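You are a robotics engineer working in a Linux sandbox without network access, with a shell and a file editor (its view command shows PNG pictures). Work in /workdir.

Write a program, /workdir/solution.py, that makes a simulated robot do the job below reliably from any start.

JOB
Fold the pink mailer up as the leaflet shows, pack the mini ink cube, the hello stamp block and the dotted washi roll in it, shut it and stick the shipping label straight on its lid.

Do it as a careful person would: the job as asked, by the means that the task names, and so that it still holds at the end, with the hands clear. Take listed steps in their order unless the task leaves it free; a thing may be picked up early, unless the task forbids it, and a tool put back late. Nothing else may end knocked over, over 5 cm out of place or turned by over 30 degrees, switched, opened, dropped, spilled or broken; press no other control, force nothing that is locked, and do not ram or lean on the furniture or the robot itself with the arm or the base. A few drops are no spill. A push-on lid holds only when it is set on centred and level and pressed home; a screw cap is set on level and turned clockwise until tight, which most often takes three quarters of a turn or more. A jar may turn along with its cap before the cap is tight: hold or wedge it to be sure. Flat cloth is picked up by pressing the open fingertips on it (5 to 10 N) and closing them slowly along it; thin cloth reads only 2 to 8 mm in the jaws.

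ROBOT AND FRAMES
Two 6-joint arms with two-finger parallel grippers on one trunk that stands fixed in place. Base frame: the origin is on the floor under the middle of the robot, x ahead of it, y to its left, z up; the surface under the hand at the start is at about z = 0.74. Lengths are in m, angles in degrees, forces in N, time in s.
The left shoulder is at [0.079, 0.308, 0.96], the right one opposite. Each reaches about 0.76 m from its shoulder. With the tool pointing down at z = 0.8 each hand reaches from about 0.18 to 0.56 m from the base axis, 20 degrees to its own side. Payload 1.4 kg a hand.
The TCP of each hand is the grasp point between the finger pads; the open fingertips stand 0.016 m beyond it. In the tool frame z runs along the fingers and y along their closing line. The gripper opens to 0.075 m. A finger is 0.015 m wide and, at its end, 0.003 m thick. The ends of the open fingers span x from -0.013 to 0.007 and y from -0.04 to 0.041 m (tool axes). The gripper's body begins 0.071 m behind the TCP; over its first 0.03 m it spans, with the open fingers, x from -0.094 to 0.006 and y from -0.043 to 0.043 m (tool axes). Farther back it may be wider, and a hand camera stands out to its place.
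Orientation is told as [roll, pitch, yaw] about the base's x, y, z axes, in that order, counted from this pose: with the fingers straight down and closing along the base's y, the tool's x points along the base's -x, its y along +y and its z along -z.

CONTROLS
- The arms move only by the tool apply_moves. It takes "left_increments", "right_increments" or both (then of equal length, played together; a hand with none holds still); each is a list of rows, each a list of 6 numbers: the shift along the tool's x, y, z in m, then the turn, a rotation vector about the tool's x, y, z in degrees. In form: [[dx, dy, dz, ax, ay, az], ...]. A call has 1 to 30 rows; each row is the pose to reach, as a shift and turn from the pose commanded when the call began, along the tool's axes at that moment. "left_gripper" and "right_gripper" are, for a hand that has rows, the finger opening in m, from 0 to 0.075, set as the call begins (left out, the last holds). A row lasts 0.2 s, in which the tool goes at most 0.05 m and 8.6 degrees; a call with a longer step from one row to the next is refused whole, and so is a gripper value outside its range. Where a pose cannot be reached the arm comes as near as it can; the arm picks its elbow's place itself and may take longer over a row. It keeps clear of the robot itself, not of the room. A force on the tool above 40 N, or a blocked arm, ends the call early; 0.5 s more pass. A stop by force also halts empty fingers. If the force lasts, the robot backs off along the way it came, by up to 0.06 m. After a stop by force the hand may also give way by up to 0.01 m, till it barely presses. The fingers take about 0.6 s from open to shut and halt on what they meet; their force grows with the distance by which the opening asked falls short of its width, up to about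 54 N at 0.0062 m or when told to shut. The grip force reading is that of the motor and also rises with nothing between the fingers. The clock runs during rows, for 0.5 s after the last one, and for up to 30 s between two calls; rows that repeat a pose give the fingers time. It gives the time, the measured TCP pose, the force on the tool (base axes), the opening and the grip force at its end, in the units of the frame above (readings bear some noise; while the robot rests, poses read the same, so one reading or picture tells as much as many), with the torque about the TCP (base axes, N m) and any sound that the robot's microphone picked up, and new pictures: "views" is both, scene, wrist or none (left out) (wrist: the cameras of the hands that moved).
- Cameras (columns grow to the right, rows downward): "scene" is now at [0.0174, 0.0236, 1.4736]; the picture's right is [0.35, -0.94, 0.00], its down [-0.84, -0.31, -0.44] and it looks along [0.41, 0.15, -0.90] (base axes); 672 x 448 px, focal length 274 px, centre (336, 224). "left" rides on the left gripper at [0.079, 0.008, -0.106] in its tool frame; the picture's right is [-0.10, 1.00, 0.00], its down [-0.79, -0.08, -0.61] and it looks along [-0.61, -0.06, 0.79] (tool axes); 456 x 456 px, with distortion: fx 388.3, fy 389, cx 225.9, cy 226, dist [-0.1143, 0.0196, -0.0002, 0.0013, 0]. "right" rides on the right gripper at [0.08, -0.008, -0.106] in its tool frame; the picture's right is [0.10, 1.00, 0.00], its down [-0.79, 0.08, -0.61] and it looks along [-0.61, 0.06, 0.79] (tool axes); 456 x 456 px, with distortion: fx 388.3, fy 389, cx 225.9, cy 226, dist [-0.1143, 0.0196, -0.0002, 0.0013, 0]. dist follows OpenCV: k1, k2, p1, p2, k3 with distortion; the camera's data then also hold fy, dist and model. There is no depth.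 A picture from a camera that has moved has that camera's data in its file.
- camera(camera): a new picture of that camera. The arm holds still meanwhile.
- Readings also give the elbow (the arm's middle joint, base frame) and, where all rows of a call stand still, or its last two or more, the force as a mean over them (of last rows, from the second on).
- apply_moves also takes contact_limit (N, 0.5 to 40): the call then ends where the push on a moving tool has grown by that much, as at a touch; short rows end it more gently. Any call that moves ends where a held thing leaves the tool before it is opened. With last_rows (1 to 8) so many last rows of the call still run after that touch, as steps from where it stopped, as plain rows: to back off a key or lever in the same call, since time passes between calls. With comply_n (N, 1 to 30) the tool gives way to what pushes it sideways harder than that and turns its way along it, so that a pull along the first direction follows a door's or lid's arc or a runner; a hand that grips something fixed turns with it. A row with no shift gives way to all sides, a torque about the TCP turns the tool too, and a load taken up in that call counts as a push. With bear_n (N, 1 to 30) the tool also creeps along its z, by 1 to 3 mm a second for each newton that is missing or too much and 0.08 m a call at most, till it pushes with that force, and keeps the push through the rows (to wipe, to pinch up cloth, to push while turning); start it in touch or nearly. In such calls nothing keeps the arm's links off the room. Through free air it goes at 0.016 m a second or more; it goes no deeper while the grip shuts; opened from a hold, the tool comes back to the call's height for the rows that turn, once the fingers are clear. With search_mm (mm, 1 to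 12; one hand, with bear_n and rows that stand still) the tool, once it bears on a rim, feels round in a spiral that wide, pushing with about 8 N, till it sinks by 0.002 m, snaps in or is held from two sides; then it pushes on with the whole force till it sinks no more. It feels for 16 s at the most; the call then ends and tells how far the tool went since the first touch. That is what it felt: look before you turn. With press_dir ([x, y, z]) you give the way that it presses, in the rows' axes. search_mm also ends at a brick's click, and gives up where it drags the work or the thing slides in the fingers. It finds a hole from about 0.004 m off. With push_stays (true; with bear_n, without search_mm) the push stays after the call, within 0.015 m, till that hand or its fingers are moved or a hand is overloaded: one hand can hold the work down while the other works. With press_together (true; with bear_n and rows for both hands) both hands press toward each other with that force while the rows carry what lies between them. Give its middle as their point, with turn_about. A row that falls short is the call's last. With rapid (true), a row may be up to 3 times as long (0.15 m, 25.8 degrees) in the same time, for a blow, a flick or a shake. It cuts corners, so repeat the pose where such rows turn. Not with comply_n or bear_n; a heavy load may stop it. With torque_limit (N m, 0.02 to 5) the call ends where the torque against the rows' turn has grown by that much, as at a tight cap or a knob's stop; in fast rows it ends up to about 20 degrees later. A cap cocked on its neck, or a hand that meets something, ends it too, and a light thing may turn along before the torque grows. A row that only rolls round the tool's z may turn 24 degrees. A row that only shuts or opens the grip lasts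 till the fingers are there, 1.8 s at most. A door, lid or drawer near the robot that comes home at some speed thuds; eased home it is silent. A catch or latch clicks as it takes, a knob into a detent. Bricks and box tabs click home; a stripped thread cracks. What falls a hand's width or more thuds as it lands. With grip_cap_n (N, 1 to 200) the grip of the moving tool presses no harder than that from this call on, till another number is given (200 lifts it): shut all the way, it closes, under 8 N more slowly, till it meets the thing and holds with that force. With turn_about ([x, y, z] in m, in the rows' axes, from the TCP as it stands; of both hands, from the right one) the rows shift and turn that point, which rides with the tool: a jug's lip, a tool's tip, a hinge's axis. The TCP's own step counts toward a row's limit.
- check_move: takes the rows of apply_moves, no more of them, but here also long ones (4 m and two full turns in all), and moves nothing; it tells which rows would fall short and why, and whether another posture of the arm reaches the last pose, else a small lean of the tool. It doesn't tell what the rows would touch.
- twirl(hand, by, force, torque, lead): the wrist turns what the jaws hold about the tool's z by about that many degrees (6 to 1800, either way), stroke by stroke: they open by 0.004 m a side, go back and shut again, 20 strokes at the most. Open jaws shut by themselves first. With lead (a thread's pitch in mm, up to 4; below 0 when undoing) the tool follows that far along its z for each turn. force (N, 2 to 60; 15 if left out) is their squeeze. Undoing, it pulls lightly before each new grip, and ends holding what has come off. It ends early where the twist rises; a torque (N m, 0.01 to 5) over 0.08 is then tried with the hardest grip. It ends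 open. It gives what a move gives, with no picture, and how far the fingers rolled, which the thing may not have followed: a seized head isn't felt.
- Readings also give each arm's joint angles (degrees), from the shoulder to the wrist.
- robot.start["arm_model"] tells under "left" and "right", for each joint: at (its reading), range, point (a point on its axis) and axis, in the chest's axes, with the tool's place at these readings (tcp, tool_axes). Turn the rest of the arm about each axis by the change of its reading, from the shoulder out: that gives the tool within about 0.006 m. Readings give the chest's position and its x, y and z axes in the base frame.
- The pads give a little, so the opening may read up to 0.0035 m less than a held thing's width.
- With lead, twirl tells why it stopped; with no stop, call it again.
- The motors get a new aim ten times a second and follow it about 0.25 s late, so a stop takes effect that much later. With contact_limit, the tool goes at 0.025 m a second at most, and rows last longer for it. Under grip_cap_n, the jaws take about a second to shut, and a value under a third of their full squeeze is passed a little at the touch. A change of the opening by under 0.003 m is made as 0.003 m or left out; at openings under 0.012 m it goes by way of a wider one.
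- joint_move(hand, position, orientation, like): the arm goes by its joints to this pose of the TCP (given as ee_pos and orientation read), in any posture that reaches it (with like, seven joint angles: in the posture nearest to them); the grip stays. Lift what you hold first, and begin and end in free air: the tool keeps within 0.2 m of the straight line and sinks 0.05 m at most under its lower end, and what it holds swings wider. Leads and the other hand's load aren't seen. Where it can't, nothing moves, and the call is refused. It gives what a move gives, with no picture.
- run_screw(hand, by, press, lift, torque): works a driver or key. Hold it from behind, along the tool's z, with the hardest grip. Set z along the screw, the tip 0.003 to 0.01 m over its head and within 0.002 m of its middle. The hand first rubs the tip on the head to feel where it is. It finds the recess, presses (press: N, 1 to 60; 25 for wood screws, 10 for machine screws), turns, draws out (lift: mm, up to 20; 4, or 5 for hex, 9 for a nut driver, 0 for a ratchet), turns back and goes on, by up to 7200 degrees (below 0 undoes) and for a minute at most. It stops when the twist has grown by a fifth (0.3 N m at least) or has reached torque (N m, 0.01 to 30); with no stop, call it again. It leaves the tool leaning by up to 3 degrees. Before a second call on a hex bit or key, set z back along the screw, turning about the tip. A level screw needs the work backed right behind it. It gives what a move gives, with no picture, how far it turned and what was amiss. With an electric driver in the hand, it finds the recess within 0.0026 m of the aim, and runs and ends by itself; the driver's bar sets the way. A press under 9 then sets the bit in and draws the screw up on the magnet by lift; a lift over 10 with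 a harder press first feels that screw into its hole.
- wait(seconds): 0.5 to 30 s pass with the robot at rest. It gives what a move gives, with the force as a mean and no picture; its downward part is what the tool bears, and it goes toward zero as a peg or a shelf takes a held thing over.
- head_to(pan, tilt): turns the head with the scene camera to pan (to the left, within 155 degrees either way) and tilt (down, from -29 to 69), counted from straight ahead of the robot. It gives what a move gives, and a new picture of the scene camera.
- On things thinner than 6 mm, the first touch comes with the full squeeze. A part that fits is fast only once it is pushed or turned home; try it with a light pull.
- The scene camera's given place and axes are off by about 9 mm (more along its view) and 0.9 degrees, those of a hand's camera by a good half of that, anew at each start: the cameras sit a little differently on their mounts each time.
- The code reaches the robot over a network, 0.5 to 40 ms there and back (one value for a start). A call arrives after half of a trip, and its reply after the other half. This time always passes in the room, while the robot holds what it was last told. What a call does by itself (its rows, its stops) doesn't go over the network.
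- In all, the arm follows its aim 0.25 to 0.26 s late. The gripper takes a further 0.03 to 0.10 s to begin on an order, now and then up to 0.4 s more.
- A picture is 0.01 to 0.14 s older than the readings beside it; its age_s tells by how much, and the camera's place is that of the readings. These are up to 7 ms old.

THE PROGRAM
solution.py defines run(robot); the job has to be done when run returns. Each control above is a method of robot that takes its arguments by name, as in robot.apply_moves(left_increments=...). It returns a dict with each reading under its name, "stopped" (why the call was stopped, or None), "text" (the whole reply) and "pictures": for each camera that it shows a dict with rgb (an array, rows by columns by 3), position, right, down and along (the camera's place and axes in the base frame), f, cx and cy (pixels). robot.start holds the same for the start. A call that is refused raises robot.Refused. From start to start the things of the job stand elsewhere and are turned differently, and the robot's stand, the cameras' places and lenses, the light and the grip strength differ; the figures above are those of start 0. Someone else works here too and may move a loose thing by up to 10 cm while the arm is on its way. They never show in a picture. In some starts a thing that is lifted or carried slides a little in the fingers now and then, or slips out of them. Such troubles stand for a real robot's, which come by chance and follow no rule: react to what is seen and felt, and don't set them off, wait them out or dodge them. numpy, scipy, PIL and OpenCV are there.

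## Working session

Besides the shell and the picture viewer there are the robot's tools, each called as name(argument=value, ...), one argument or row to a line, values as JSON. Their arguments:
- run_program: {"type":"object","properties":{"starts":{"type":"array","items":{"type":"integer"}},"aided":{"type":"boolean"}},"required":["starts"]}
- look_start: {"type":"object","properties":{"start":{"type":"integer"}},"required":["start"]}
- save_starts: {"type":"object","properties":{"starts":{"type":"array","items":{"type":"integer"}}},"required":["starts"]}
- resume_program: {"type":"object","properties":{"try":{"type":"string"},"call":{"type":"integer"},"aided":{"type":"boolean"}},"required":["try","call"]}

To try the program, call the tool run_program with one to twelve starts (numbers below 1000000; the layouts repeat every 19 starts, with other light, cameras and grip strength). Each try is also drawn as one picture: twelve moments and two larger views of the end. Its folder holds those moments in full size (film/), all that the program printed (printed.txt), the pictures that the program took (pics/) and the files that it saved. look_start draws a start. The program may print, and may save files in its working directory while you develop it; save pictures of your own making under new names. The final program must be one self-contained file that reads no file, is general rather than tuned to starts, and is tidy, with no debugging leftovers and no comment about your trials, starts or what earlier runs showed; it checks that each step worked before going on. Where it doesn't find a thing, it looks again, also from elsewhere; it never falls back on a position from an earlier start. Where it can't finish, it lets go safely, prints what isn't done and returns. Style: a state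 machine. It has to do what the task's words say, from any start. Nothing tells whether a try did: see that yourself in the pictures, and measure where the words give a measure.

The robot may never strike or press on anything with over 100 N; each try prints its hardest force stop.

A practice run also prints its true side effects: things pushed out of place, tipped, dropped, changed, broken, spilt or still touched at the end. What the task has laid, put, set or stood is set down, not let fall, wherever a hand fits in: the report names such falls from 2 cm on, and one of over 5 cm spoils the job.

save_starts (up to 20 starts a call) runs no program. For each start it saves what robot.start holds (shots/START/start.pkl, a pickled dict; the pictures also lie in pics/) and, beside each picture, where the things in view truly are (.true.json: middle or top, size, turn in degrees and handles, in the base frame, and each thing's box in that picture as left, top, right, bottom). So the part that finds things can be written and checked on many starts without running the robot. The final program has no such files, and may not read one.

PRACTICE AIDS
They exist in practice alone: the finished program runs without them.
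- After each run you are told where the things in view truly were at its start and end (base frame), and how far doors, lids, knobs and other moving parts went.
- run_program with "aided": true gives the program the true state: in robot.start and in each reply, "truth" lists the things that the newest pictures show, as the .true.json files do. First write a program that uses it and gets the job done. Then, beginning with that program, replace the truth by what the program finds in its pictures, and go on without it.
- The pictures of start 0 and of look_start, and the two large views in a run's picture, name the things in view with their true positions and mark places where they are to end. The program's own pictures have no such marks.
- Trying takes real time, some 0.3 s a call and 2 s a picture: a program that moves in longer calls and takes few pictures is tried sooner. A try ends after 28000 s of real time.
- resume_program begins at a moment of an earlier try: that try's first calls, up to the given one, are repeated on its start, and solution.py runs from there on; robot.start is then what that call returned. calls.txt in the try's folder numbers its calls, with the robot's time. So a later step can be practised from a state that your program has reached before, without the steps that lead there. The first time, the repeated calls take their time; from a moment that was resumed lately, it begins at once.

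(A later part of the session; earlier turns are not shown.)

```bash
cd /workdir && dev/lg | grep -v look
```

```text
[45] on l[-0.7 53.2  6. ] e[-0.7  2.1  0. ] F[ 0.1 -0.2 -1.6] g59.8 T352,1,1 
[46] y80 l[-1.  52.6  5.8] e[-1.   3.4  1.5] F[ 0.1 -1.3 -2.5] g60.2 T352,1,1 
[47] y78 l[-1.2 52.5  5.7] e[-1.2  5.4  1.5] F[ 0.1 -1.6 -2.7] g60.2 T352,1,1 
[48] y76 l[-1.3 52.4  5.5] e[-1.3  7.3  1.3] F[ 0.  -1.9 -2.7] g60.2 T352,1,1 
[49] y73 l[-1.5 49.3  5.5] e[-1.5  7.1  1.2] F[ 0.1 -1.9 -2.7] g60.2 T352,1,1 
[51] rest l[-1.1 49.2  5.9] e[-1.1  4.   2.2] F[-0.1 -1.1 -1.5] g59.8 T352,1,1 
[53] 300,0,0 l[-35.5  43.2   7.4] e[16.1 -3.   3.9] F[-2.  -0.4 -1.4] g59.8 T348,1,2 
[55] 300,0,-30 l[-39.2  44.6   6.6] e[-11.    4.9   3. ] F[ 1.4 -0.4 -1.6] g59.8 T350,0,1 
[57] 320,-10,-70 l[8.7 8.2 6.4] e[-3.3  3.4  2.8] F[ 0.5 -0.3 -1.1] g59.8 T356,-6,1 
[60] up l[11.5  6.  30.6] e[-0.6  1.1 -3. ] F[ 0.1 -0.1  1. ] g59.8 T356,-6,1 
[68] on l[ 0.4 52.2  6.1] e[0.4 1.  0.1] F[ 0.  -0.  -1.5] g59.8 T356,-6,1 
[69] y80 l[ 0.3 51.4  6.1] e[0.3 2.3 1.8] F[ 0.  -1.1 -2.5] g60.2 T356,-6,1 
[70] y78 l[ 0.2 51.5  5.9] e[0.2 4.3 1.7] F[-0.  -1.5 -2.6] g60.2 T356,-6,1 
[71] y76 l[ 0.1 51.5  5.6] e[0.1 6.3 1.3] F[-0.1 -1.8 -2.6] g60.2 T356,-6,1 
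[72] y73 l[ 0.1 51.4  5.2] e[0.1 9.3 1. ] F[-0.2 -2.3 -2.7] g60.2 T356,-6,1 
[74] rest l[ 0.7 51.6  5.7] e[0.7 6.5 1.9] F[-0.4 -1.5 -1.5] g59.8 T356,-6,1 
[76] 320,0,-30 l[-15.2  49.8   6. ] e[-3.4  3.1  2.4] F[ 0.4 -0.4 -1.2] g59.8 T356,-6,1 
[78] 320,0,0 l[-23.   50.1   7.3] e[12.1 -3.2  3.8] F[-1.6 -0.5 -1.5] g59.8 T354,-6,2 
[80] 352,10,0 l[-11.4  61.    6.4] e[-8.4 -1.8  2.8] F[ 1.   0.1 -1.4] g59.8 T355,-4,1 
[82] 352,-10,0 l[-8.4 50.6  5.5] e[-5.1  7.8  2. ] F[ 0.5 -1.3 -1.6] g60.2 T356,-6,1 
[85] up l[-2.2 45.2 31.4] e[ 1.1  2.5 -2.2] F[-0.2 -0.2  0.8] g59.8 T356,-6,1 
```

```bash
cd /workdir && cat > dev/e5.py <<'E'
def main(robot):
    j=restore(robot); b=j.body; tr=j.tracker; L=W(j,'left'); R=W(j,'right')
    for at in ARM_AT.values(): tr.state[at+2]+=1.1
    for h in HANDS: b.arms[h].in_step=False
    for y0,moves in ((76.7,((300,0,0),(300,0,-30),(320,-10,-70))),(80,((320,0,-30),(320,0,0),(352,10,0),(352,-10,0)))):
        sync(j,'scene'); P=lambda y,z:St((0,y,z),180,(6,90),at=(0,30,0))
        L.swing(P(y0,30),60); j.look('left'); L.go(P(y0,6),speed=40); b.settle('left',within=.4); b.view('left'); L.go(P(y0,2),push=(0,0,-1.5)); L.st('on')
        for y in(74,70,66):
            L.go(P(y,1),push=(0,-.7,-1),speed=10); b.view('scene'); L.st(f'y{y}')
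        b.view('left')
        for x,y,yaw in moves:
            b.move('left',frame((x,y,0),turn(yaw*EZ))@P(76.7,.3),speed=50); b.view('scene'); L.st(f'{x},{y},{yaw}')
        b.view('left'); L.by(0,0,30); b.view('scene'); L.st('up')
E
dev/build.py dev/e5.py runs/007_start1/c0036.pkl
```

```text
(no output)
```

resume_program(
  try="007_start1",
  call=36,
  aided=true,
)

```text
start 1: the program ran to its end; ended at 95 s after 55 calls; force stops 0; side effects: none; picture: runs/065_start1/film.png
truly, at the start (base frame, m): pink mailer middle [0.352, 0.001, 0.75], turned -89.0 degrees; mini ink cube middle [0.571, 0.204, 0.758], turned 100.0 degrees; pink mailer inside top [0.356, 0.001, 0.752], turned -89.0 degrees; hello stamp block middle [0.514, 0.273, 0.758], turned 81.0 degrees; dotted washi roll middle [0.395, 0.386, 0.757], turned 137.0 degrees; shipping label middle [0.446, -0.313, 0.824], turned -89.0 degrees; pink mailer right front ear middle [0.277, -0.102, 0.75], turned to -0.0 degrees (shut 90.0, open 0.0); pink mailer front wall middle [0.274, 0.0, 0.75], turned to 0.0 degrees (shut 90.0, open 0.0); pink mailer right outer wall middle [0.353, -0.109, 0.75], turned to 0.0 degrees (shut 90.0, open 0.0); pink mailer right wall top middle [0.354, -0.139, 0.75], turned to -0.0 degrees (shut 90.0, open 0.0); pink mailer right inner wall middle [0.354, -0.168, 0.75], turned to -0.0 degrees (shut 90.0, open 0.0); pink mailer right back ear middle [0.43, -0.1, 0.75], turned to 0.0 degrees (shut 90.0, open 0.0); pink mailer left front ear middle [0.274, 0.102, 0.75], turned to -0.0 degrees (shut 90.0, open 0.0); pink mailer back wall middle [0.43, 0.002, 0.75], turned to -0.0 degrees (shut 90.0, open 0.0); green project mat middle [0.427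, 0.002, 0.744], turned -89.0 degrees; pink mailer left inner wall middle [0.35, 0.17, 0.75], turned to -0.0 degrees (shut 90.0, open 0.0)
truly, at the end (base frame, m): pink mailer middle [0.346, -0.004, 0.75], turned -95.0 degrees; mini ink cube middle [0.571, 0.204, 0.758], turned 100.0 degrees; pink mailer inside top [0.35, -0.005, 0.752], turned -95.0 degrees; hello stamp block middle [0.514, 0.273, 0.758], turned 81.0 degrees; shipping label middle [0.446, -0.313, 0.824], turned -89.0 degrees; pink mailer left outer wall middle [0.355, 0.105, 0.75], turned to 0.0 degrees (shut 90.0, open 0.0); green project mat middle [0.427, 0.002, 0.744], turned -89.0 degrees; pink mailer back wall middle [0.424, -0.011, 0.75], turned to -0.0 degrees (shut 90.0, open 0.0); pink mailer front wall middle [0.269, 0.002, 0.751], turned to 0.0 degrees (shut 90.0, open 0.0); pink mailer left back ear middle [0.431, 0.091, 0.751], turned to 0.0 degrees (shut 90.0, open 0.0); pink mailer left wall top middle [0.358, 0.135, 0.751], turned to -0.0 degrees (shut 90.0, open 0.0); pink mailer left front ear middle [0.278, 0.104, 0.751], turned to 0.0 degrees (shut 90.0, open 0.0); pink mailer left inner wall middle [0.361, 0.164, 0.751], turned to 0.0 degrees (shut 90.0, open 0.0); pink mailer right outer wall middle [0.337, -0.114, 0.75], turned to -0.0 degrees (shut 90.0, open 0.0); pink mailer lid middle [0.5, -0.018, 0.75], turned to 0.0 degrees (shut 90.0, open 0.0); pink mailer left lid wing middle [0.508, 0.073, 0.75], turned to 0.0 degrees (shut 90.0, open 0.0)
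truly, parts that move: pink mailer right front ear turns from 90 (shut) to 0 (open) degrees: -0 at the start, -0 to -0 on the way, 0 at the end; pink mailer front wall turns from 90 (shut) to 0 (open) degrees: 0 at the start, 0 to 0 on the way, 0 at the end; pink mailer right outer wall turns from 90 (shut) to 0 (open) degrees: 0 at the start, 0 to 0 on the way, -0 at the end; pink mailer right wall top turns from 90 (shut) to 0 (open) degrees: -0 at the start, -0 to -0 on the way, -0 at the end; pink mailer right inner wall turns from 90 (shut) to 0 (open) degrees: -0 at the start, -0 to -0 on the way, -0 at the end; pink mailer right back ear turns from 90 (shut) to 0 (open) degrees: 0 at the start, 0 to 0 on the way, 0 at the end; pink mailer left front ear turns from 90 (shut) to 0 (open) degrees: -0 at the start, -0 to -0 on the way, 0 at the end; pink mailer back wall turns from 90 (shut) to 0 (open) degrees: -0 at the start, -0.1 to -0 on the way, -0 at the end
```

```bash
cd /workdir && dev/lg | grep -v look; dev/mont.py 4 1.5 $(ls $(dev/last)/pics/*left.png | sed 's/$/:20,160,220,360/')
```

```text
[47] on l[-1.5 49.3  5.6] e[-1.5  2.5  0.5] F[ 0.2 -0.3 -1.9] g59.8 T352,1,1 
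[49] y74 l[-1.4 48.4  5.6] e[-1.4  4.2  1.5] F[ 0.2 -1.4 -2. ] g60.2 T352,1,1 
[51] y70 l[-1.7 48.3  5.3] e[-1.7  8.2  1.2] F[ 0.1 -2.1 -2.2] g60.2 T352,1,1 
[53] y66 l[-1.6 46.2  5.2] e[-1.6 10.   1. ] F[ 0.  -2.4 -2.3] g60.2 T352,1,1 
[56] 300,0,0 l[-41.4  45.3   3.9] e[10.1 -1.   0.5] F[-1.2 -0.1  0.1] g59.8 T323,2,7 
[58] 300,0,-30 l[-30.7  41.1   4.6] e[-2.5  1.3  1.2] F[ 0.4 -0.  -0.6] g59.8 T314,-4,-20 
[60] 320,-10,-70 l[10.2  8.5  4.7] e[-1.9  3.6  1.3] F[ 0.3 -0.3 -0.5] g59.8 T327,-22,-59 
[63] up l[11.2  7.  29.9] e[-0.9  2.1 -3.5] F[ 0.1 -0.2  1.2] g59.8 T328,-20,-62 z1 t0 
[73] on l[ 2.2 51.5  5.3] e[2.2 1.3 0.2] F[-0.2 -0.3 -1.5] g59.8 T328,-20,-62 
[75] y74 l[ 2.6 50.5  5.8] e[2.6 6.4 1.7] F[-0.2 -1.5 -1.4] g60.2 T328,-20,-62 
[77] y70 l[ 2.6 48.   5.6] e[2.6 7.8 1.5] F[-0.2 -1.7 -1.4] g60.2 T328,-20,-62 
[79] y66 l[-0.  38.4  2.9] e[-0.   2.3 -1.3] F[-0.  -0.9 -0.5] g60.2 T323,-22,-61 
[82] 320,0,-30 l[-42.6  42.2   3.7] e[3.5 0.3 0.3] F[-0.4 -0.1  0. ] g59.8 T317,2,-38 
[84] 320,0,0 l[-58.5  28.4   3.9] e[4.1 4.2 0.5] F[-0.3 -0.8 -0.1] g59.8 T318,0,-8 
[86] 352,10,0 l[-58.3  52.2   3.8] e[-2.  -4.9  0.4] F[ 0.2  0.5 -0.3] g59.8 T341,12,-8 z1 t0 
[88] 352,-10,0 l[-43.7  47.2   3. ] e[-5.  -0.5 -0.5] F[ 0.6  0.1 -0.1] g59.8 T346,-4,-5 
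[91] up l[-39.8  48.9  32.5] e[-1.1  1.2 -0.9] F[ 0.1 -0.2  0.3] g59.8 T346,-4,-5 
(600, 1200, 3)
```

View /workdir/tmp/m.png

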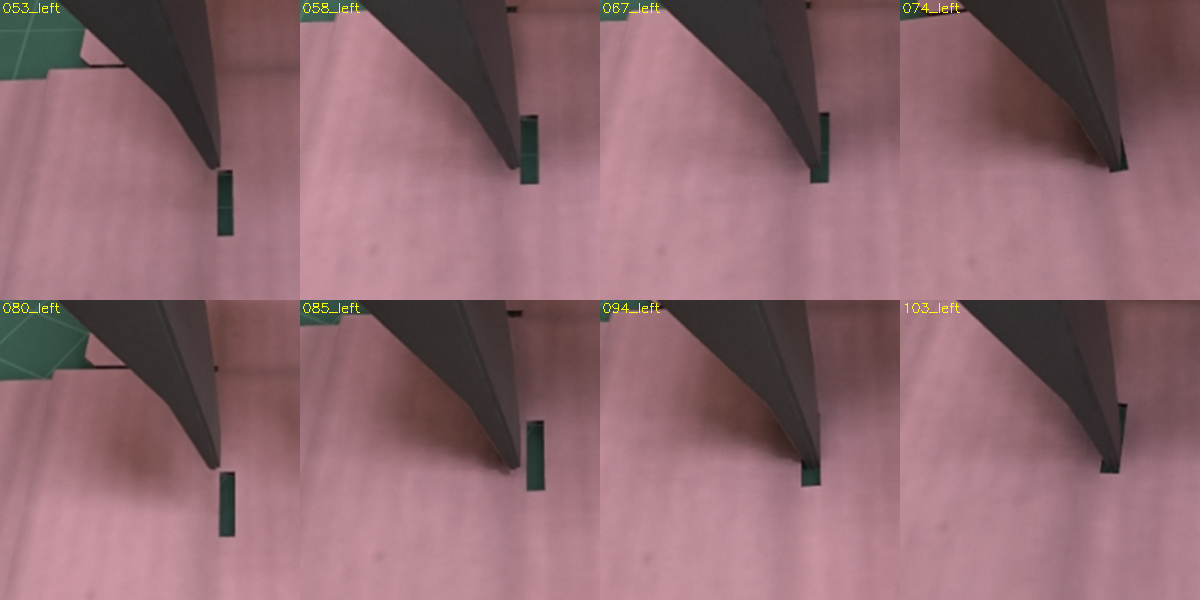

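```bash
cd /workdir && wc -l src/*.py dev/*.py && cat src/10_geometry.py src/20_mailer.py
```

```text
   196 src/10_geometry.py
   102 src/20_mailer.py
   126 src/30_vision.py
   200 src/40_tracker.py
   225 src/50_motion.py
    34 src/60_job.py
    10 dev/build.py
    18 dev/cam0.py
    66 dev/dry.py
    20 dev/e1.py
    35 dev/e2.py
     7 dev/e3.py
    15 dev/e3_full.py
     9 dev/e4.py
    13 dev/e5.py
    16 dev/e6.py
    16 dev/e7.py
    31 dev/e_back.py
    31 dev/e_ear.py
    33 dev/e_front.py
    21 dev/geo.py
    92 dev/harness.py
    25 dev/kin.py
     9 dev/lay.py
   975 dev/lib.py
    34 dev/lib0.py
    15 dev/mont.py
    66 dev/opt.py
    54 dev/plan.py
   168 dev/strokes.py
    17 dev/tab.py
    10 dev/top.py
  2689 total
import re

import cv2
import numpy as np
from scipy.ndimage import map_coordinates
from scipy.spatial.transform import Rotation

# Lengths are in mm and angles in degrees. The world frame is the base frame with z = 0 on the mat.
MAT_HEIGHT = 749.0
HANDS = ("left", "right")
SIDE = {"left": 1, "right": -1}
OTHER = {"left": "right", "right": "left"}
EX, EY, EZ = np.eye(3)
DOWN = np.diag([-1.0, 1.0, -1.0])
TIP_BEYOND_TCP = 16.0
OPEN = 75.0


class Trouble(Exception):
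    """A step did not work."""


def vec(*values):
    return np.array(values, float)


def norm(v):
    return np.linalg.norm(v, axis=-1)


def unit(v):
    v = np.asarray(v, float)
    return v / np.maximum(norm(v), 1e-9)[..., None]


def cross(a, b):
    return vec(a[1] * b[2] - a[2] * b[1], a[2] * b[0] - a[0] * b[2], a[0] * b[1] - a[1] * b[0])


def sin(angle):
    return np.sin(np.radians(angle))


def cos(angle):
    return np.cos(np.radians(angle))


def atan2(y, x):
    return np.degrees(np.arctan2(y, x))


def wrap(angle, period=360.0):
    return (angle + period / 2) % period - period / 2


def turn(rotvec):
    """Rotation matrix of a rotation vector."""
    return cv2.Rodrigues(np.radians(np.asarray(rotvec, float)))[0]


def rotvec_of(rotation):
    return Rotation.from_matrix(rotation).as_rotvec(degrees=True)


def frame(origin=(0, 0, 0), rotation=np.eye(3)):
    pose = np.eye(4)
    pose[:3, :3], pose[:3, 3] = rotation, origin
    return pose


def inverse(pose):
    return frame(-pose[:3, :3].T @ pose[:3, 3], pose[:3, :3].T)


def about(point, rotvec):
    """The motion that turns about an axis through a point."""
    rotation = turn(rotvec)
    return frame(point - rotation @ point, rotation)


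def place(pose, points):
    return np.asarray(points, float) @ pose[:3, :3].T + pose[:3, 3]


def shifted(pose, shift):
    return frame(shift) @ pose


def blend(a, b, share):
    rotation = a[:3, :3] @ turn(share * rotvec_of(a[:3, :3].T @ b[:3, :3]))
    return frame(a[:3, 3] + share * (b[:3, 3] - a[:3, 3]), rotation)


def apart(a, b):
    """Distance and angle between two poses."""
    cosine = (np.sum(a[:3, :3] * b[:3, :3]) - 1) / 2
    return norm(a[:3, 3] - b[:3, 3]), np.degrees(np.arccos(np.clip(cosine, -1, 1)))


def to_world(position):
    return 1000 * np.asarray(position, float) - MAT_HEIGHT * EZ


# ---------------------------------------------------------------------------------------------
# Kinematics. A hand's pose has the tool's axes and its origin midway between the fingers' ends.

SHOULDER = {hand: vec(60, 300 * SIDE[hand], 960 - MAT_HEIGHT) for hand in HANDS}
JOINT_RANGE = np.array([[-148, 173], [-88, 118], [2, 175], [-88, 88], [2, 178], [-118, 118]], float)
LINKS = vec(20, 264, np.hypot(245, 60), 74, 0)
FOREARM_BEND = atan2(60, 245)
WRIST_TO_TIP = vec(44, 0, 166.3 + TIP_BEYOND_TCP)
LINK_MASS = (1.47, 0.98, 0.47, 0.4, 0.8)
JOINT_FLEX = vec(0.04, 0.04, 0.05, 0.4, 0.4, 0.4)  # degrees per N m
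JOINT_PLAY = vec(0.16, 0, 0, 0.08, 0.09, 0)


class Chain:
    """An arm at given joint angles: the joints' points and axes and the hand's pose."""

    def __init__(self, hand, q, links=LINKS, mount=np.eye(4)):
        sense = -SIDE[hand]
        out = vec(cos(q[0]), sense * sin(q[0]), 0)
        across = vec(-out[1], out[0], 0)
        pitch = q[1] + q[2] + q[3]
        slopes = vec(90, q[1], q[1] + q[2] - FOREARM_BEND, pitch, pitch + 90)
        ways = np.outer(sin(slopes), out) + np.outer(cos(slopes), EZ)
        steps = ways[:4] * links[:4, None]
        steps[0] += links[4] * across
        points = SHOULDER[hand] + np.cumsum([np.zeros(3), *steps, np.zeros(3)], axis=0)
        z = ways[3] * sin(q[4]) + sense * across * cos(q[4])
        x = ways[4] * cos(q[5]) + sense * cross(z, ways[4]) * sin(q[5])
        rotation = np.array([x, cross(z, x), z]).T
        self.points = place(mount, points)
        self.axes = np.array([sense * EZ, across, across, across, sense * ways[4], sense * z]) @ mount[:3, :3].T
        self.ways = np.array([*ways[:4], across]) @ mount[:3, :3].T
        self.pose = mount @ frame(points[5] + rotation @ WRIST_TO_TIP, rotation)

    def levers(self, point):
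        """Motion of a point of the hand in mm per radian of each joint."""
        return np.cross(self.axes, point - self.points)

    def gravity(self):
        """Torque of the arm's weight on each joint in N m."""
        p, z = self.points, self.pose[:3, 2]
        centres = np.array([(p[1] + p[2]) / 2, (p[2] + p[3]) / 2, 0.2 * p[3] + 0.8 * p[4], p[4] + 5 * z, p[4] + 80 * z])
        torque = np.zeros(6)
        for joint in range(1, 6):
            moment = np.dot(LINK_MASS[joint - 1:], centres[joint - 1:] - p[joint])
            torque[joint] = cross(moment, -0.00981 * EZ) @ self.axes[joint]
        return torque


def solve_arm(hand, pose):
    """Joint angles of the nominal arm for a pose, and how far they stay inside its limits."""
    sense = -SIDE[hand]
    x, z = pose[:3, 0], pose[:3, 2]
    wrist = pose[:3, 3] - pose[:3, :3] @ WRIST_TO_TIP - SHOULDER[hand]
    swing = atan2(wrist[1], wrist[0])
    out = vec(cos(swing), sin(swing), 0)
    sideways = np.degrees(np.arcsin(np.clip(z[1] * out[0] - z[0] * out[1], -1, 1)))
    pitch = atan2(z @ out, z[2]) % 360
    reach, rise = wrist @ out - LINKS[0] - LINKS[3] * sin(pitch), wrist[2] - LINKS[3] * cos(pitch)
    upper, fore, span = LINKS[1], LINKS[2], np.hypot(reach, rise)
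    bend = np.degrees(np.arccos(np.clip((span ** 2 - upper ** 2 - fore ** 2) / (2 * upper * fore), -1, 1)))
    lift = atan2(reach, rise) - atan2(fore * sin(bend), upper + fore * cos(bend))
    unrolled = out * cos(pitch) - EZ * sin(pitch)
    roll = atan2(cross(unrolled, x) @ z, unrolled @ x)
    elbow = bend + FOREARM_BEND
    q = vec(sense * swing, lift, elbow, pitch - lift - elbow, 90 - sense * sideways, sense * roll)
    return q, min((q - JOINT_RANGE[:, 0]).min(), (JOINT_RANGE[:, 1] - q).min(), upper + fore - span)


def read_pose(reply, hand):
    rotation = Rotation.from_euler("xyz", reply[hand + "_orientation"], degrees=True).as_matrix() @ DOWN
    return frame(to_world(reply[hand + "_ee_pos"]) + TIP_BEYOND_TCP * rotation[:, 2], rotation)


def read_joints(reply, hand):
    """Joint angles, refined by the position reading, which has finer steps than they have."""
    q = (np.delete(reply[hand + "_joint angles"], 2) * 3 + solve_arm(hand, read_pose(reply, hand))[0]) / 4
    chain = Chain(hand, q)
    tcp = place(chain.pose, -TIP_BEYOND_TCP * EZ)
    levers = np.radians(chain.levers(tcp))
    miss = to_world(reply[hand + "_ee_pos"]) - tcp
    return q + levers @ np.linalg.solve(levers.T @ levers + np.eye(3), miss)


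def true_chain(hand, q, errors, swing=0.0):
    """The real arm at read joint angles; swing is the way (-1 to 1) the first joint last went."""
    load = Chain(hand, q).gravity()
    play = np.tanh(20 * load)
    play[0] = -swing
    mount = frame(errors[0:3]) @ about(SHOULDER[hand], errors[3:6])
    return Chain(hand, q + errors[6:12] + JOINT_FLEX * load + JOINT_PLAY * play, LINKS + errors[12:17], mount)


# ---------------------------------------------------------------------------------------------
# The mailer. Its frame lies on the mat under the middle of its floor, x towards the lid, y left.

CARD = 2.7
HALF_DEPTH, HALF_WIDTH, WALL = 51.5, 83.2, 53.1
EAR_HINGE, TOP_HINGE, INNER_HINGE, INNER_END = 80.0, 136.3, 143.2, 194.1
LID_HINGE, FLAP_HINGE, FLAP_END, WING_HINGE = 104.6, 204.2, 251.0, 71.9


class Panel:
    """A stiff part of the blank: its outline as it lies flat and the crease that it hangs on."""

    def __init__(self, parent, pivot, axis, outline, holes=()):
        self.parent = parent
        self.pivot, self.axis = vec(*pivot, CARD / 2), vec(*axis, 0)
        self.outline = np.array(outline, float)
        self.holes = [np.array(hole, float) for hole in holes]

    def covers(self, points):
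        a, b = self.outline, np.roll(self.outline, -1, axis=0)
        x, y = points[:, :1], points[:, 1:2]
        meets = a[:, 0] + (y - a[:, 1]) * (b[:, 0] - a[:, 0]) / (b[:, 1] - a[:, 1] + 1e-12)
        return (((a[:, 1] > y) != (b[:, 1] > y)) & (x < meets)).sum(axis=1) % 2 == 1

    def rim(self, step=3.0):
        """Points along the panel's edges, each with the edge's outward normal."""
        rows = []
        for index, loop in enumerate([self.outline] + self.holes):
            outward = np.sign(cv2.contourArea(loop.astype(np.float32), oriented=True)) * (-1 if index else 1)
            for a, b in zip(loop, np.roll(loop, -1, axis=0)):
                length, way = norm(b - a), unit(b - a)
                count = int((length - 2) / step)
                for k in range(count):
                    point = a + way * (1.5 + (k + 0.5) / count * (length - 3))
                    rows.append([*point, outward * way[1], -outward * way[0]])
        return np.array(rows)


def make_panels():
    def both_halves(half):
        return half + [(x, -y) for x, y in half[::-1] if y]

    d, w = HALF_DEPTH, HALF_WIDTH
    slot = np.array([(-10.5, 75.4), (10.5, 75.4), (10.5, 79.8), (-10.5, 79.8)])
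    ear = np.array([(54.6, 80), (54.5, 122.5), (58.5, 127.1), (86.5, 127.1), (101, 102), (102.3, 80)])
    wing = np.array([(107.3, 71.9), (108.9, 80.1), (113.7, 89.2), (123.2, 99), (135.1, 107.6), (149.3, 115.8),
                     (182.4, 115.8), (197.7, 71.9)])
    outer = np.array([(-52.6, w), (-53, TOP_HINGE), (53, TOP_HINGE), (52.6, w)])
    top = np.array([(-48.7, TOP_HINGE), (-48.7, INNER_HINGE), (48.7, INNER_HINGE), (48.7, TOP_HINGE)])
    inner = np.array([(-48.7, INNER_HINGE), (-45.8, INNER_END), (-9.5, INNER_END), (-8, 197.3), (8, 197.3),
                      (9.5, INNER_END), (45.8, INNER_END), (48.7, INNER_HINGE)])
    front = [(-93.3, 0), (-94.5, 5.2), (-98.8, 9.5), (-104.3, 10.8), (-104.3, 80), (-d, 80)]
    flap = [(FLAP_HINGE, 67.4), (229.6, 67.5), (237.6, 65.6), (244.7, 60.8), (249.2, 53.9), (FLAP_END, 45.8)]
    panels = {
        "floor": Panel(None, (0, 0), (0, 0), both_halves([(-d, w), (d, w)]), [slot, slot * (1, -1)]),
        "front": Panel("floor", (-d, 0), (0, 1), both_halves(front)),
        "back": Panel("floor", (d, 0), (0, -1), both_halves([(d, 80), (LID_HINGE, 80)])),
        "lid": Panel("back", (LID_HINGE, 0), (0, -1), both_halves([(LID_HINGE, 71.9), (FLAP_HINGE, 71.9)])),
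        "flap": Panel("lid", (FLAP_HINGE, 0), (0, -1), both_halves(flap)),
    }
    for side, s in SIDE.items():
        panels[side + " outer"] = Panel("floor", (0, s * w), (s, 0), outer * (1, s))
        panels[side + " top"] = Panel(side + " outer", (0, s * TOP_HINGE), (s, 0), top * (1, s))
        panels[side + " inner"] = Panel(side + " top", (0, s * INNER_HINGE), (s, 0), inner * (1, s))
        panels[side + " front ear"] = Panel("front", (0, s * EAR_HINGE), (s, 0), ear * (-1, s))
        panels[side + " back ear"] = Panel("back", (0, s * EAR_HINGE), (s, 0), ear * (1, s))
        panels[side + " wing"] = Panel("lid", (0, s * WING_HINGE), (s, 0), wing * (1, s))
    return panels


PANELS = make_panels()
CREASES = list(PANELS)[1:]
RIMS = {name: panel.rim() for name, panel in PANELS.items()}


def lineage(name):
    """The creases between the floor and a panel."""
    return [] if name == "floor" else lineage(PANELS[name].parent) + [name]


def folded(base, angles):
    """For each panel, the motion from the flat blank's frame to where the panel is."""
    poses = {"floor": base}
    for name in CREASES:
        panel = PANELS[name]
        poses[name] = poses[panel.parent] @ about(panel.pivot, panel.axis * angles.get(name, 0.0))
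    return poses


def first_hit(poses, eye, points, skip=None):
    """Where the sight lines to the points first meet card, as a share of their length."""
    nearest = np.full(len(points), np.inf)
    for name, pose in poses.items():
        if name != skip:
            back = inverse(pose)
            start, ends = place(back, eye), place(back, points)
            share = (CARD / 2 - start[2]) / (ends[:, 2] - start[2] + 1e-9)
            hit = (share > 0) & PANELS[name].covers(start[:2] + share[:, None] * (ends - start)[:, :2])
            nearest[hit] = np.minimum(nearest[hit], share[hit])
    return nearest
```

```bash
cd /workdir && cat src/30_vision.py src/40_tracker.py
```

```text
# ---------------------------------------------------------------------------------------------
# The robot's own shape, as convex lumps

CAMERA_MOUNT = {
    "left": frame((78.92, 7.38, -121.79), turn((-28.412, -31.349, 91.751))),
    "right": frame((80.97, -7.25, -122.88), turn((-30.532, -27.698, 81.105))),
}
FINGER_LUMPS = (  # x, z and thickness
    ((6, 0, 1.8), (-6, 0, 1.8), (7, -25, 6), (-30, -25, 7)),
    ((7, -25, 6), (-30, -25, 7), (8, -62, 21), (-55, -50, 18), (8, -80, 21), (-55, -80, 24)),
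    ((-55, -50, 18), (-55, -80, 24), (-92, -66, 29), (-92, -80, 29)),
)
BASE_PLATE = ((-75, 152), (-425, 425), (85, 146))


def block(xs, ys, zs):
    return np.array([(x, y, z) for x in xs for y in ys for z in zs], float)


def drum(a, b, radius):
    u = unit(cross(b - a, vec(0.37, 0.59, 0.71)))
    angles = np.arange(0, 360, 36)
    ring = radius * (np.outer(cos(angles), u) + np.outer(sin(angles), cross(unit(b - a), u)))
    return np.vstack([a + ring, b + ring])


def hand_lumps(hand, pose, gap):
    eye = CAMERA_MOUNT[hand][:3, 3] + (2, 0, -8)
    lumps = [[(x, s * (gap / 2 + y), z) for x, z, thick in lump for y in (0, thick)]
             for lump in FINGER_LUMPS for s in (1, -1)]
    lumps += [block((-94, 8), (-gap / 2 - 29, gap / 2 + 29), (-74, -88)), block((-94, 8), (-44, 44), (-76, -102)),
              drum(vec(-44, 0, -100), vec(-44, 0, -215), 31), block((-92, -70), (-16, 16), (-100, -122)),
              eye + block((-15, 15), (-12, 12), (-15, 15)), drum(eye, vec(-20, 0, -130), 5)]
    return [place(pose, lump) for lump in lumps]


def arm_lumps(hand, chain, gap):
    p = chain.points
    outward = SIDE[hand] * chain.axes[4]
    knuckle = p[2] + 60 * turn(-(90 - FOREARM_BEND) * chain.axes[2]) @ chain.ways[2]
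    return hand_lumps(hand, chain.pose, gap) + [
        drum(p[4] + 30 * outward, p[4] + 102 * outward, 33), drum(p[3] + 10 * outward, p[4] + 10 * outward, 42),
        drum(p[3] - 45 * chain.axes[3], p[3] + 45 * chain.axes[3], 36), drum(knuckle, p[3], 40),
        np.vstack([drum(point - 52 * chain.axes[2], point + 52 * chain.axes[2], 42) for point in (p[2], knuckle)]),
        drum(p[1], p[2], 48)]


# ---------------------------------------------------------------------------------------------
# Pictures

class View:
    """One picture, its lens, and the robot's state when it was taken."""

    def __init__(self, name, picture, joints, swings, gaps):
        self.name, self.rgb = name, np.asarray(picture["rgb"])
        self.joints, self.swings, self.gaps = joints, swings, gaps
        self.focal = vec(picture["f"], picture.get("fy", picture["f"]))
        self.centre = vec(picture["cx"], picture["cy"])
        self.dist = np.asarray(picture.get("dist", np.zeros(5)), float)
        self.given = frame(to_world(picture["position"]), np.array([picture[k] for k in ("right", "down", "along")]).T)
        self.pose = self.given

    def project(self, points):
        """Pixels of world points; those behind or far beside the camera land well outside the picture."""
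        local = (np.asarray(points, float) - self.pose[:3, 3]) @ self.pose[:3, :3]
        flat = local[..., :2] / np.maximum(local[..., 2:], 1.0)
        k1, k2, p1, p2, _ = self.dist
        r2 = np.minimum((flat ** 2).sum(axis=-1, keepdims=True), 2.0)
        skew = 2 * np.clip(flat @ vec(p2, p1), -0.01, 0.01)[..., None]
        return self.centre + self.focal * (flat * (1 + k1 * r2 + k2 * r2 ** 2 + skew) + r2 * vec(p2, p1))

    def rays(self, pixels):
        flat = ((np.asarray(pixels, float) - self.centre) / self.focal).reshape(-1, 1, 2)
        flat = cv2.undistortPoints(flat, np.eye(3), self.dist)[:, 0]
        return np.c_[flat, np.ones(len(flat))] @ self.pose[:3, :3].T

    def on_level(self, pixels, height):
        rays, eye = self.rays(pixels), self.pose[:3, 3]
        return eye + rays * ((height - eye[2]) / np.minimum(rays[:, 2:], -1e-3))

    def inside(self, pixels, margin=0):
        return ((pixels >= margin) & (pixels < vec(*self.rgb.shape[1::-1]) - 1 - margin)).all(axis=-1)

    def colours(self, blur):
        return cv2.GaussianBlur(self.rgb.astype(np.float32), (0, 0), blur)

    def mask_of(self, lumps, grow):
        mask = np.zeros(self.rgb.shape[:2], np.uint8)
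        for lump in lumps:
            ahead = (lump - self.pose[:3, 3]) @ self.pose[:3, 2] > 15
            if ahead.sum() >= 3:
                cv2.fillConvexPoly(mask, cv2.convexHull(self.project(lump[ahead]).round().astype(np.int32)), 1)
        return cv2.dilate(mask, np.ones((2 * grow + 1, 2 * grow + 1), np.uint8))


def sample(image, pixels, order=1):
    return map_coordinates(image, [pixels[..., 1], pixels[..., 0]], order=order, mode="nearest")


def redness(colours):
    """Above zero on the pink card, near zero on grey things, below zero on the green mat."""
    return (colours[..., 0] - colours[..., 1]) / (colours[..., 0] + colours[..., 1] + 20)


def find_fingertips(views):
    """Pixels of the two open fingertips' corners, from pictures with differing backgrounds."""
    view = views[0]
    bright = np.percentile([v.colours(0.6).max(axis=2) for v in views], 85, axis=0)
    to_camera = view.pose @ inverse(CAMERA_MOUNT[view.name])
    across, along = np.meshgrid(np.arange(20, 60, 0.1), np.arange(-22, 18, 0.1))
    pixels = []
    for s in (1, -1):
        grid = view.project(place(to_camera, np.stack([np.full_like(across, 6), s * across, along], axis=-1)))
        patch = sample(bright, grid)
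        level = (np.percentile(patch[:60], 8) + np.percentile(patch[100:], 60)) / 2
        _, labels = cv2.connectedComponents((patch < level).astype(np.uint8))
        if not labels[0].any():
            return None
        finger = labels == np.bincount(labels[0][labels[0] > 0]).argmax()
        end = np.flatnonzero(finger.sum(axis=1) > 4).max()
        if not 35 < end < len(patch) - 5 or finger[end - 30].sum() > 75:
            return None
        pixels.append(grid[end, np.flatnonzero(finger[end - 30]).max() - 15])
    return np.array(pixels)


# ---------------------------------------------------------------------------------------------
# One estimate of the arms' errors, the cameras' mounts and the mailer's pose and folds

ARM_AT = {"left": 0, "right": 29}  # 17 kinematic errors, 6 of the camera's mount, 6 of momentary slack
SCENE_AT, BOX_AT, CREASE_AT = 58, 64, 70
ARM_SPREAD = [6, 5, 4, 0.4, 0.5, 0.5, 0.4, 0.4, 0.5, 2, 2, 2.5] + [0.55] * 5 + [5] * 3 + [0.4] * 3
SLACK = vec(0.06, 0.05, 0.03, 0.08, 0.05, 0.05)
FINGERTIP_CORNERS = np.array([(6, 39.0, -1.1), (6, -39.0, -1.1)])


class Edges:
    """Points on the mailer's rim with the places where one picture shows them."""

    def __init__(self, view, panel, local, normal, target, found):
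        self.view, self.expected = view, panel
        self.panel, self.local, self.normal, self.target = panel[found], local[found], normal[found], target[found]
        self.miss = np.zeros(found.sum())


class Tracker:
    NAMES = list(PANELS)
    MOVED_BY = np.array([[crease in lineage(name) for crease in CREASES] for name in PANELS])

    def __init__(self):
        spread = (ARM_SPREAD + list(SLACK)) * 2 + [6, 6, 10, 0.8, 0.8, 0.8] + [0.01] * (6 + len(CREASES))
        self.state = np.zeros(len(spread))
        self.cover = np.diag(np.square(spread))
        for at in ARM_AT.values():
            self.state[at + 4] = -1.0
        self.edges = []

    # -- what is known

    @property
    def box(self):
        x = self.state[BOX_AT:BOX_AT + 6]
        return frame(x[:3], turn((x[3], x[4], 0)) @ turn(x[5] * EZ))

    @property
    def angles(self):
        return dict(zip(CREASES, self.state[CREASE_AT:]))

    def panels(self):
        return folded(self.box, self.angles)

    def errors(self, hand):
        return self.state[ARM_AT[hand]:ARM_AT[hand] + 17]

    def chain(self, hand, view):
        slack = self.state[ARM_AT[hand] + 23:ARM_AT[hand] + 29]
        return true_chain(hand, view.joints[hand] + slack, self.errors(hand), view.swings[hand])

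    def aim(self, view):
        """Gives the view its true pose; returns the camera's motion per unit of each unknown."""
        spin, slide = np.zeros((2, len(self.state), 3))

        def turns(index, axes, points):
            spin[index:index + len(axes)] = np.radians(axes)
            slide[index:index + len(axes)] = np.cross(points, np.radians(axes))

        if view.name == "scene":
            at, mount = SCENE_AT, view.given
        else:
            at, chain = ARM_AT[view.name], self.chain(view.name, view)
            slide[at:at + 3], slide[at + 12:at + 17] = np.eye(3), chain.ways
            turns(at + 3, np.eye(3), chain.points[0])
            turns(at + 6, chain.axes, chain.points)
            turns(at + 23, chain.axes, chain.points)
            at, mount = at + 17, chain.pose @ CAMERA_MOUNT[view.name]
        view.pose = mount @ frame(self.state[at:at + 3], turn(self.state[at + 3:at + 6]))
        slide[at:at + 3] = mount[:3, :3].T
        turns(at + 3, mount[:3, :3].T, view.pose[:3, 3])
        return spin, slide

    def robot_mask(self, view):
        lumps = [lump for hand in HANDS for lump in arm_lumps(hand, self.chain(hand, view), view.gaps[hand])]
        return view.mask_of(lumps + [block(*BASE_PLATE)], 2 if view.name == "scene" else 5)

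    # -- what may have changed

    def reset(self, index, value, spread):
        self.state[index] = value
        self.cover[index, :] = self.cover[:, index] = 0
        self.cover[index, index] = np.square(spread)

    def put_box(self, x, y, yaw, shift, twist):
        self.reset(BOX_AT + np.arange(6), (x, y, 0, 0, 0, yaw), (shift, shift, 0.01, 0.01, 0.01, twist))

    def loosen(self, shift, twist):
        index = BOX_AT + np.array([0, 1, 5])
        self.cover[index, index] += np.square([shift, shift, twist])

    def expect(self, crease, angle=None, spread=10.0):
        index = CREASE_AT + CREASES.index(crease)
        self.reset(index, self.state[index] if angle is None else angle, spread)

    # -- what the pictures add

    def find_edges(self, view, images, reach):
        """Searches across each visible piece of rim for the step from card to what lies behind it."""
        red, tint, hidden = images
        poses, eye = self.panels(), view.pose[:3, 3]
        parts = []
        for number, (name, pose) in enumerate(poses.items()):
            rim = RIMS[name]
            face = CARD if place(inverse(pose), eye)[2] > 0 else 0.0
            local = np.c_[rim[:, :2], np.full(len(rim), face)]
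            points = place(pose, local)
            parts.append((np.full(len(rim), number), local, points, rim[:, 2:] @ pose[:3, :2].T,
                          np.tile(pose[:3, 2], (len(rim), 1))))
        panel, local, points, outward, facing = (np.concatenate(part) for part in zip(*parts))
        pixels = view.project(points)
        along = unit(view.project(points + np.cross(facing, outward)) - pixels)
        normal = np.c_[along[:, 1], -along[:, 0]]
        normal *= np.sign(((view.project(points + outward) - pixels) * normal).sum(axis=1))[:, None]
        square = np.abs((unit(points - eye) * facing).sum(axis=1))
        keep = np.flatnonzero(view.inside(pixels, 5) & (square > 0.1) & (sample(hidden, pixels, 0) == 0))
        if len(keep):
            beside = eye + view.rays(pixels[keep] + 3 * normal[keep])
            keep = keep[np.isinf(first_hit(poses, eye, beside))]
        panel, local, pixels, normal = panel[keep], local[keep], pixels[keep], normal[keep]

        steps = np.arange(-reach - 4, reach + 4.1, 0.5)
        line = pixels[:, None] + steps[None, :, None] * normal[:, None]
        light, colour, blocked = sample(red, line), sample(tint, line), sample(hidden, line, 0)
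        drop = (light[:, 6:-10] - light[:, 10:-6]) / (light[:, :-16] + 20)
        plausible = (colour[:, :-16] > 0.05) & (colour[:, 16:] < -0.08) & (blocked[:, 8:-8] == 0)
        score = drop * plausible * np.exp(-0.5 * (steps[8:-8] / reach) ** 2)
        score[:, [0, -1]] = 0
        rows, best = np.arange(len(score)), np.clip(score.argmax(axis=1), 1, score.shape[1] - 2)
        before, peak, after = (drop[rows, best + k] for k in (-1, 0, 1))
        offset = steps[8:-8][best] + 0.25 * np.clip((before - after) / np.minimum(before - 2 * peak + after, -1e-5), -2, 2)
        return Edges(view, panel, local, normal, pixels + offset[:, None] * normal, score[rows, best] > 0.08)

    def rows_for(self, view, points, normal, target):
        """Misses along the normals in pixels, and their slopes for motions of the camera and of the points."""
        spin, slide = self.aim(view)
        pixels = view.project(points)
        slope = np.stack([((view.project(points + 0.1 * e) - pixels) * normal).sum(axis=1) / 0.1 for e in np.eye(3)], 1)
        moment = np.cross(points, slope)
        return ((target - pixels) * normal).sum(axis=1), -(slope @ slide.T + moment @ spin.T), slope, moment

    def edge_rows(self, edges):
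        poses = self.panels()
        stack = np.array(list(poses.values()))[edges.panel]
        points = np.einsum("nij,nj->ni", stack[:, :3, :3], edges.local) + stack[:, :3, 3]
        edges.miss, rows, slope, moment = self.rows_for(edges.view, points, edges.normal, edges.target)
        axes = np.radians([EX, EY, EZ] + [poses[name][:3, :3] @ PANELS[name].axis for name in CREASES])
        pivots = [self.box[:3, 3]] * 3 + [place(poses[name], PANELS[name].pivot) for name in CREASES]
        rows[:, BOX_AT:BOX_AT + 3] = slope
        rows[:, BOX_AT + 3:] = moment @ axes.T + slope @ np.cross(pivots, axes).T
        rows[:, CREASE_AT:] *= self.MOVED_BY[edges.panel]
        return rows

    def update(self, views, reaches=(20, 12, 7, 4, 3)):
        """Fits all unknowns to the pictures, searching ever nearer to where the edges are expected."""
        for at in ARM_AT.values():
            self.reset(at + 23 + np.arange(6), 0, SLACK)
        before, firmness = self.state.copy(), np.linalg.inv(self.cover)
        images = [(view.colours(0.7)[..., 0], redness(view.colours(1.0))) for view in views]
        for reach in reaches:
            self.edges = []
            for view, image in zip(views, images):
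                self.aim(view)
                span = max(3, reach // 3) if view.name == "scene" else reach
                self.edges.append(self.find_edges(view, (*image, self.robot_mask(view)), span))
            for _ in range(3):
                weight, pull = firmness.copy(), firmness @ (before - self.state)
                for edges in self.edges:
                    if len(edges.miss):
                        rows = self.edge_rows(edges)
                        noise = max(0.6, reach / (15 if edges.view.name == "scene" else 5))
                        trust = 1 / (8 * (noise ** 2 + edges.miss ** 2))
                        weight += rows.T @ (rows * trust[:, None])
                        pull += rows.T @ (trust * edges.miss)
                self.state += np.linalg.solve(weight, pull)
        self.cover = np.linalg.inv(weight)
        for view in views:
            self.aim(view)

    def fit_fingertips(self, view, pixels):
        """Ties a hand's camera to its fingers."""
        before, firmness = self.state.copy(), np.linalg.inv(self.cover)
        at = ARM_AT[view.name] + 17
        for _ in range(3):
            points = np.repeat(place(self.chain(view.name, view).pose, FINGERTIP_CORNERS), 2, axis=0)
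            miss, rows, _, _ = self.rows_for(view, points, np.tile(np.eye(2), (2, 1)), np.repeat(pixels, 2, axis=0))
            rows[:, :at] = rows[:, at + 6:] = 0
            weight = firmness + rows.T @ rows / 0.6 ** 2
            self.state += np.linalg.solve(weight, firmness @ (before - self.state) + rows.T @ miss / 0.6 ** 2)
        self.cover = np.linalg.inv(weight)

    def agreement(self, *names):
        """Share and number of the expected rim points that the last pictures showed in their place."""
        numbers = [self.NAMES.index(name) for name in names or self.NAMES]
        expected = sum(np.isin(edges.expected, numbers).sum() for edges in self.edges)
        shown = sum((np.isin(edges.panel, numbers) & (np.abs(edges.miss) < 1.5)).sum() for edges in self.edges)
        return shown / max(expected, 1), shown
```

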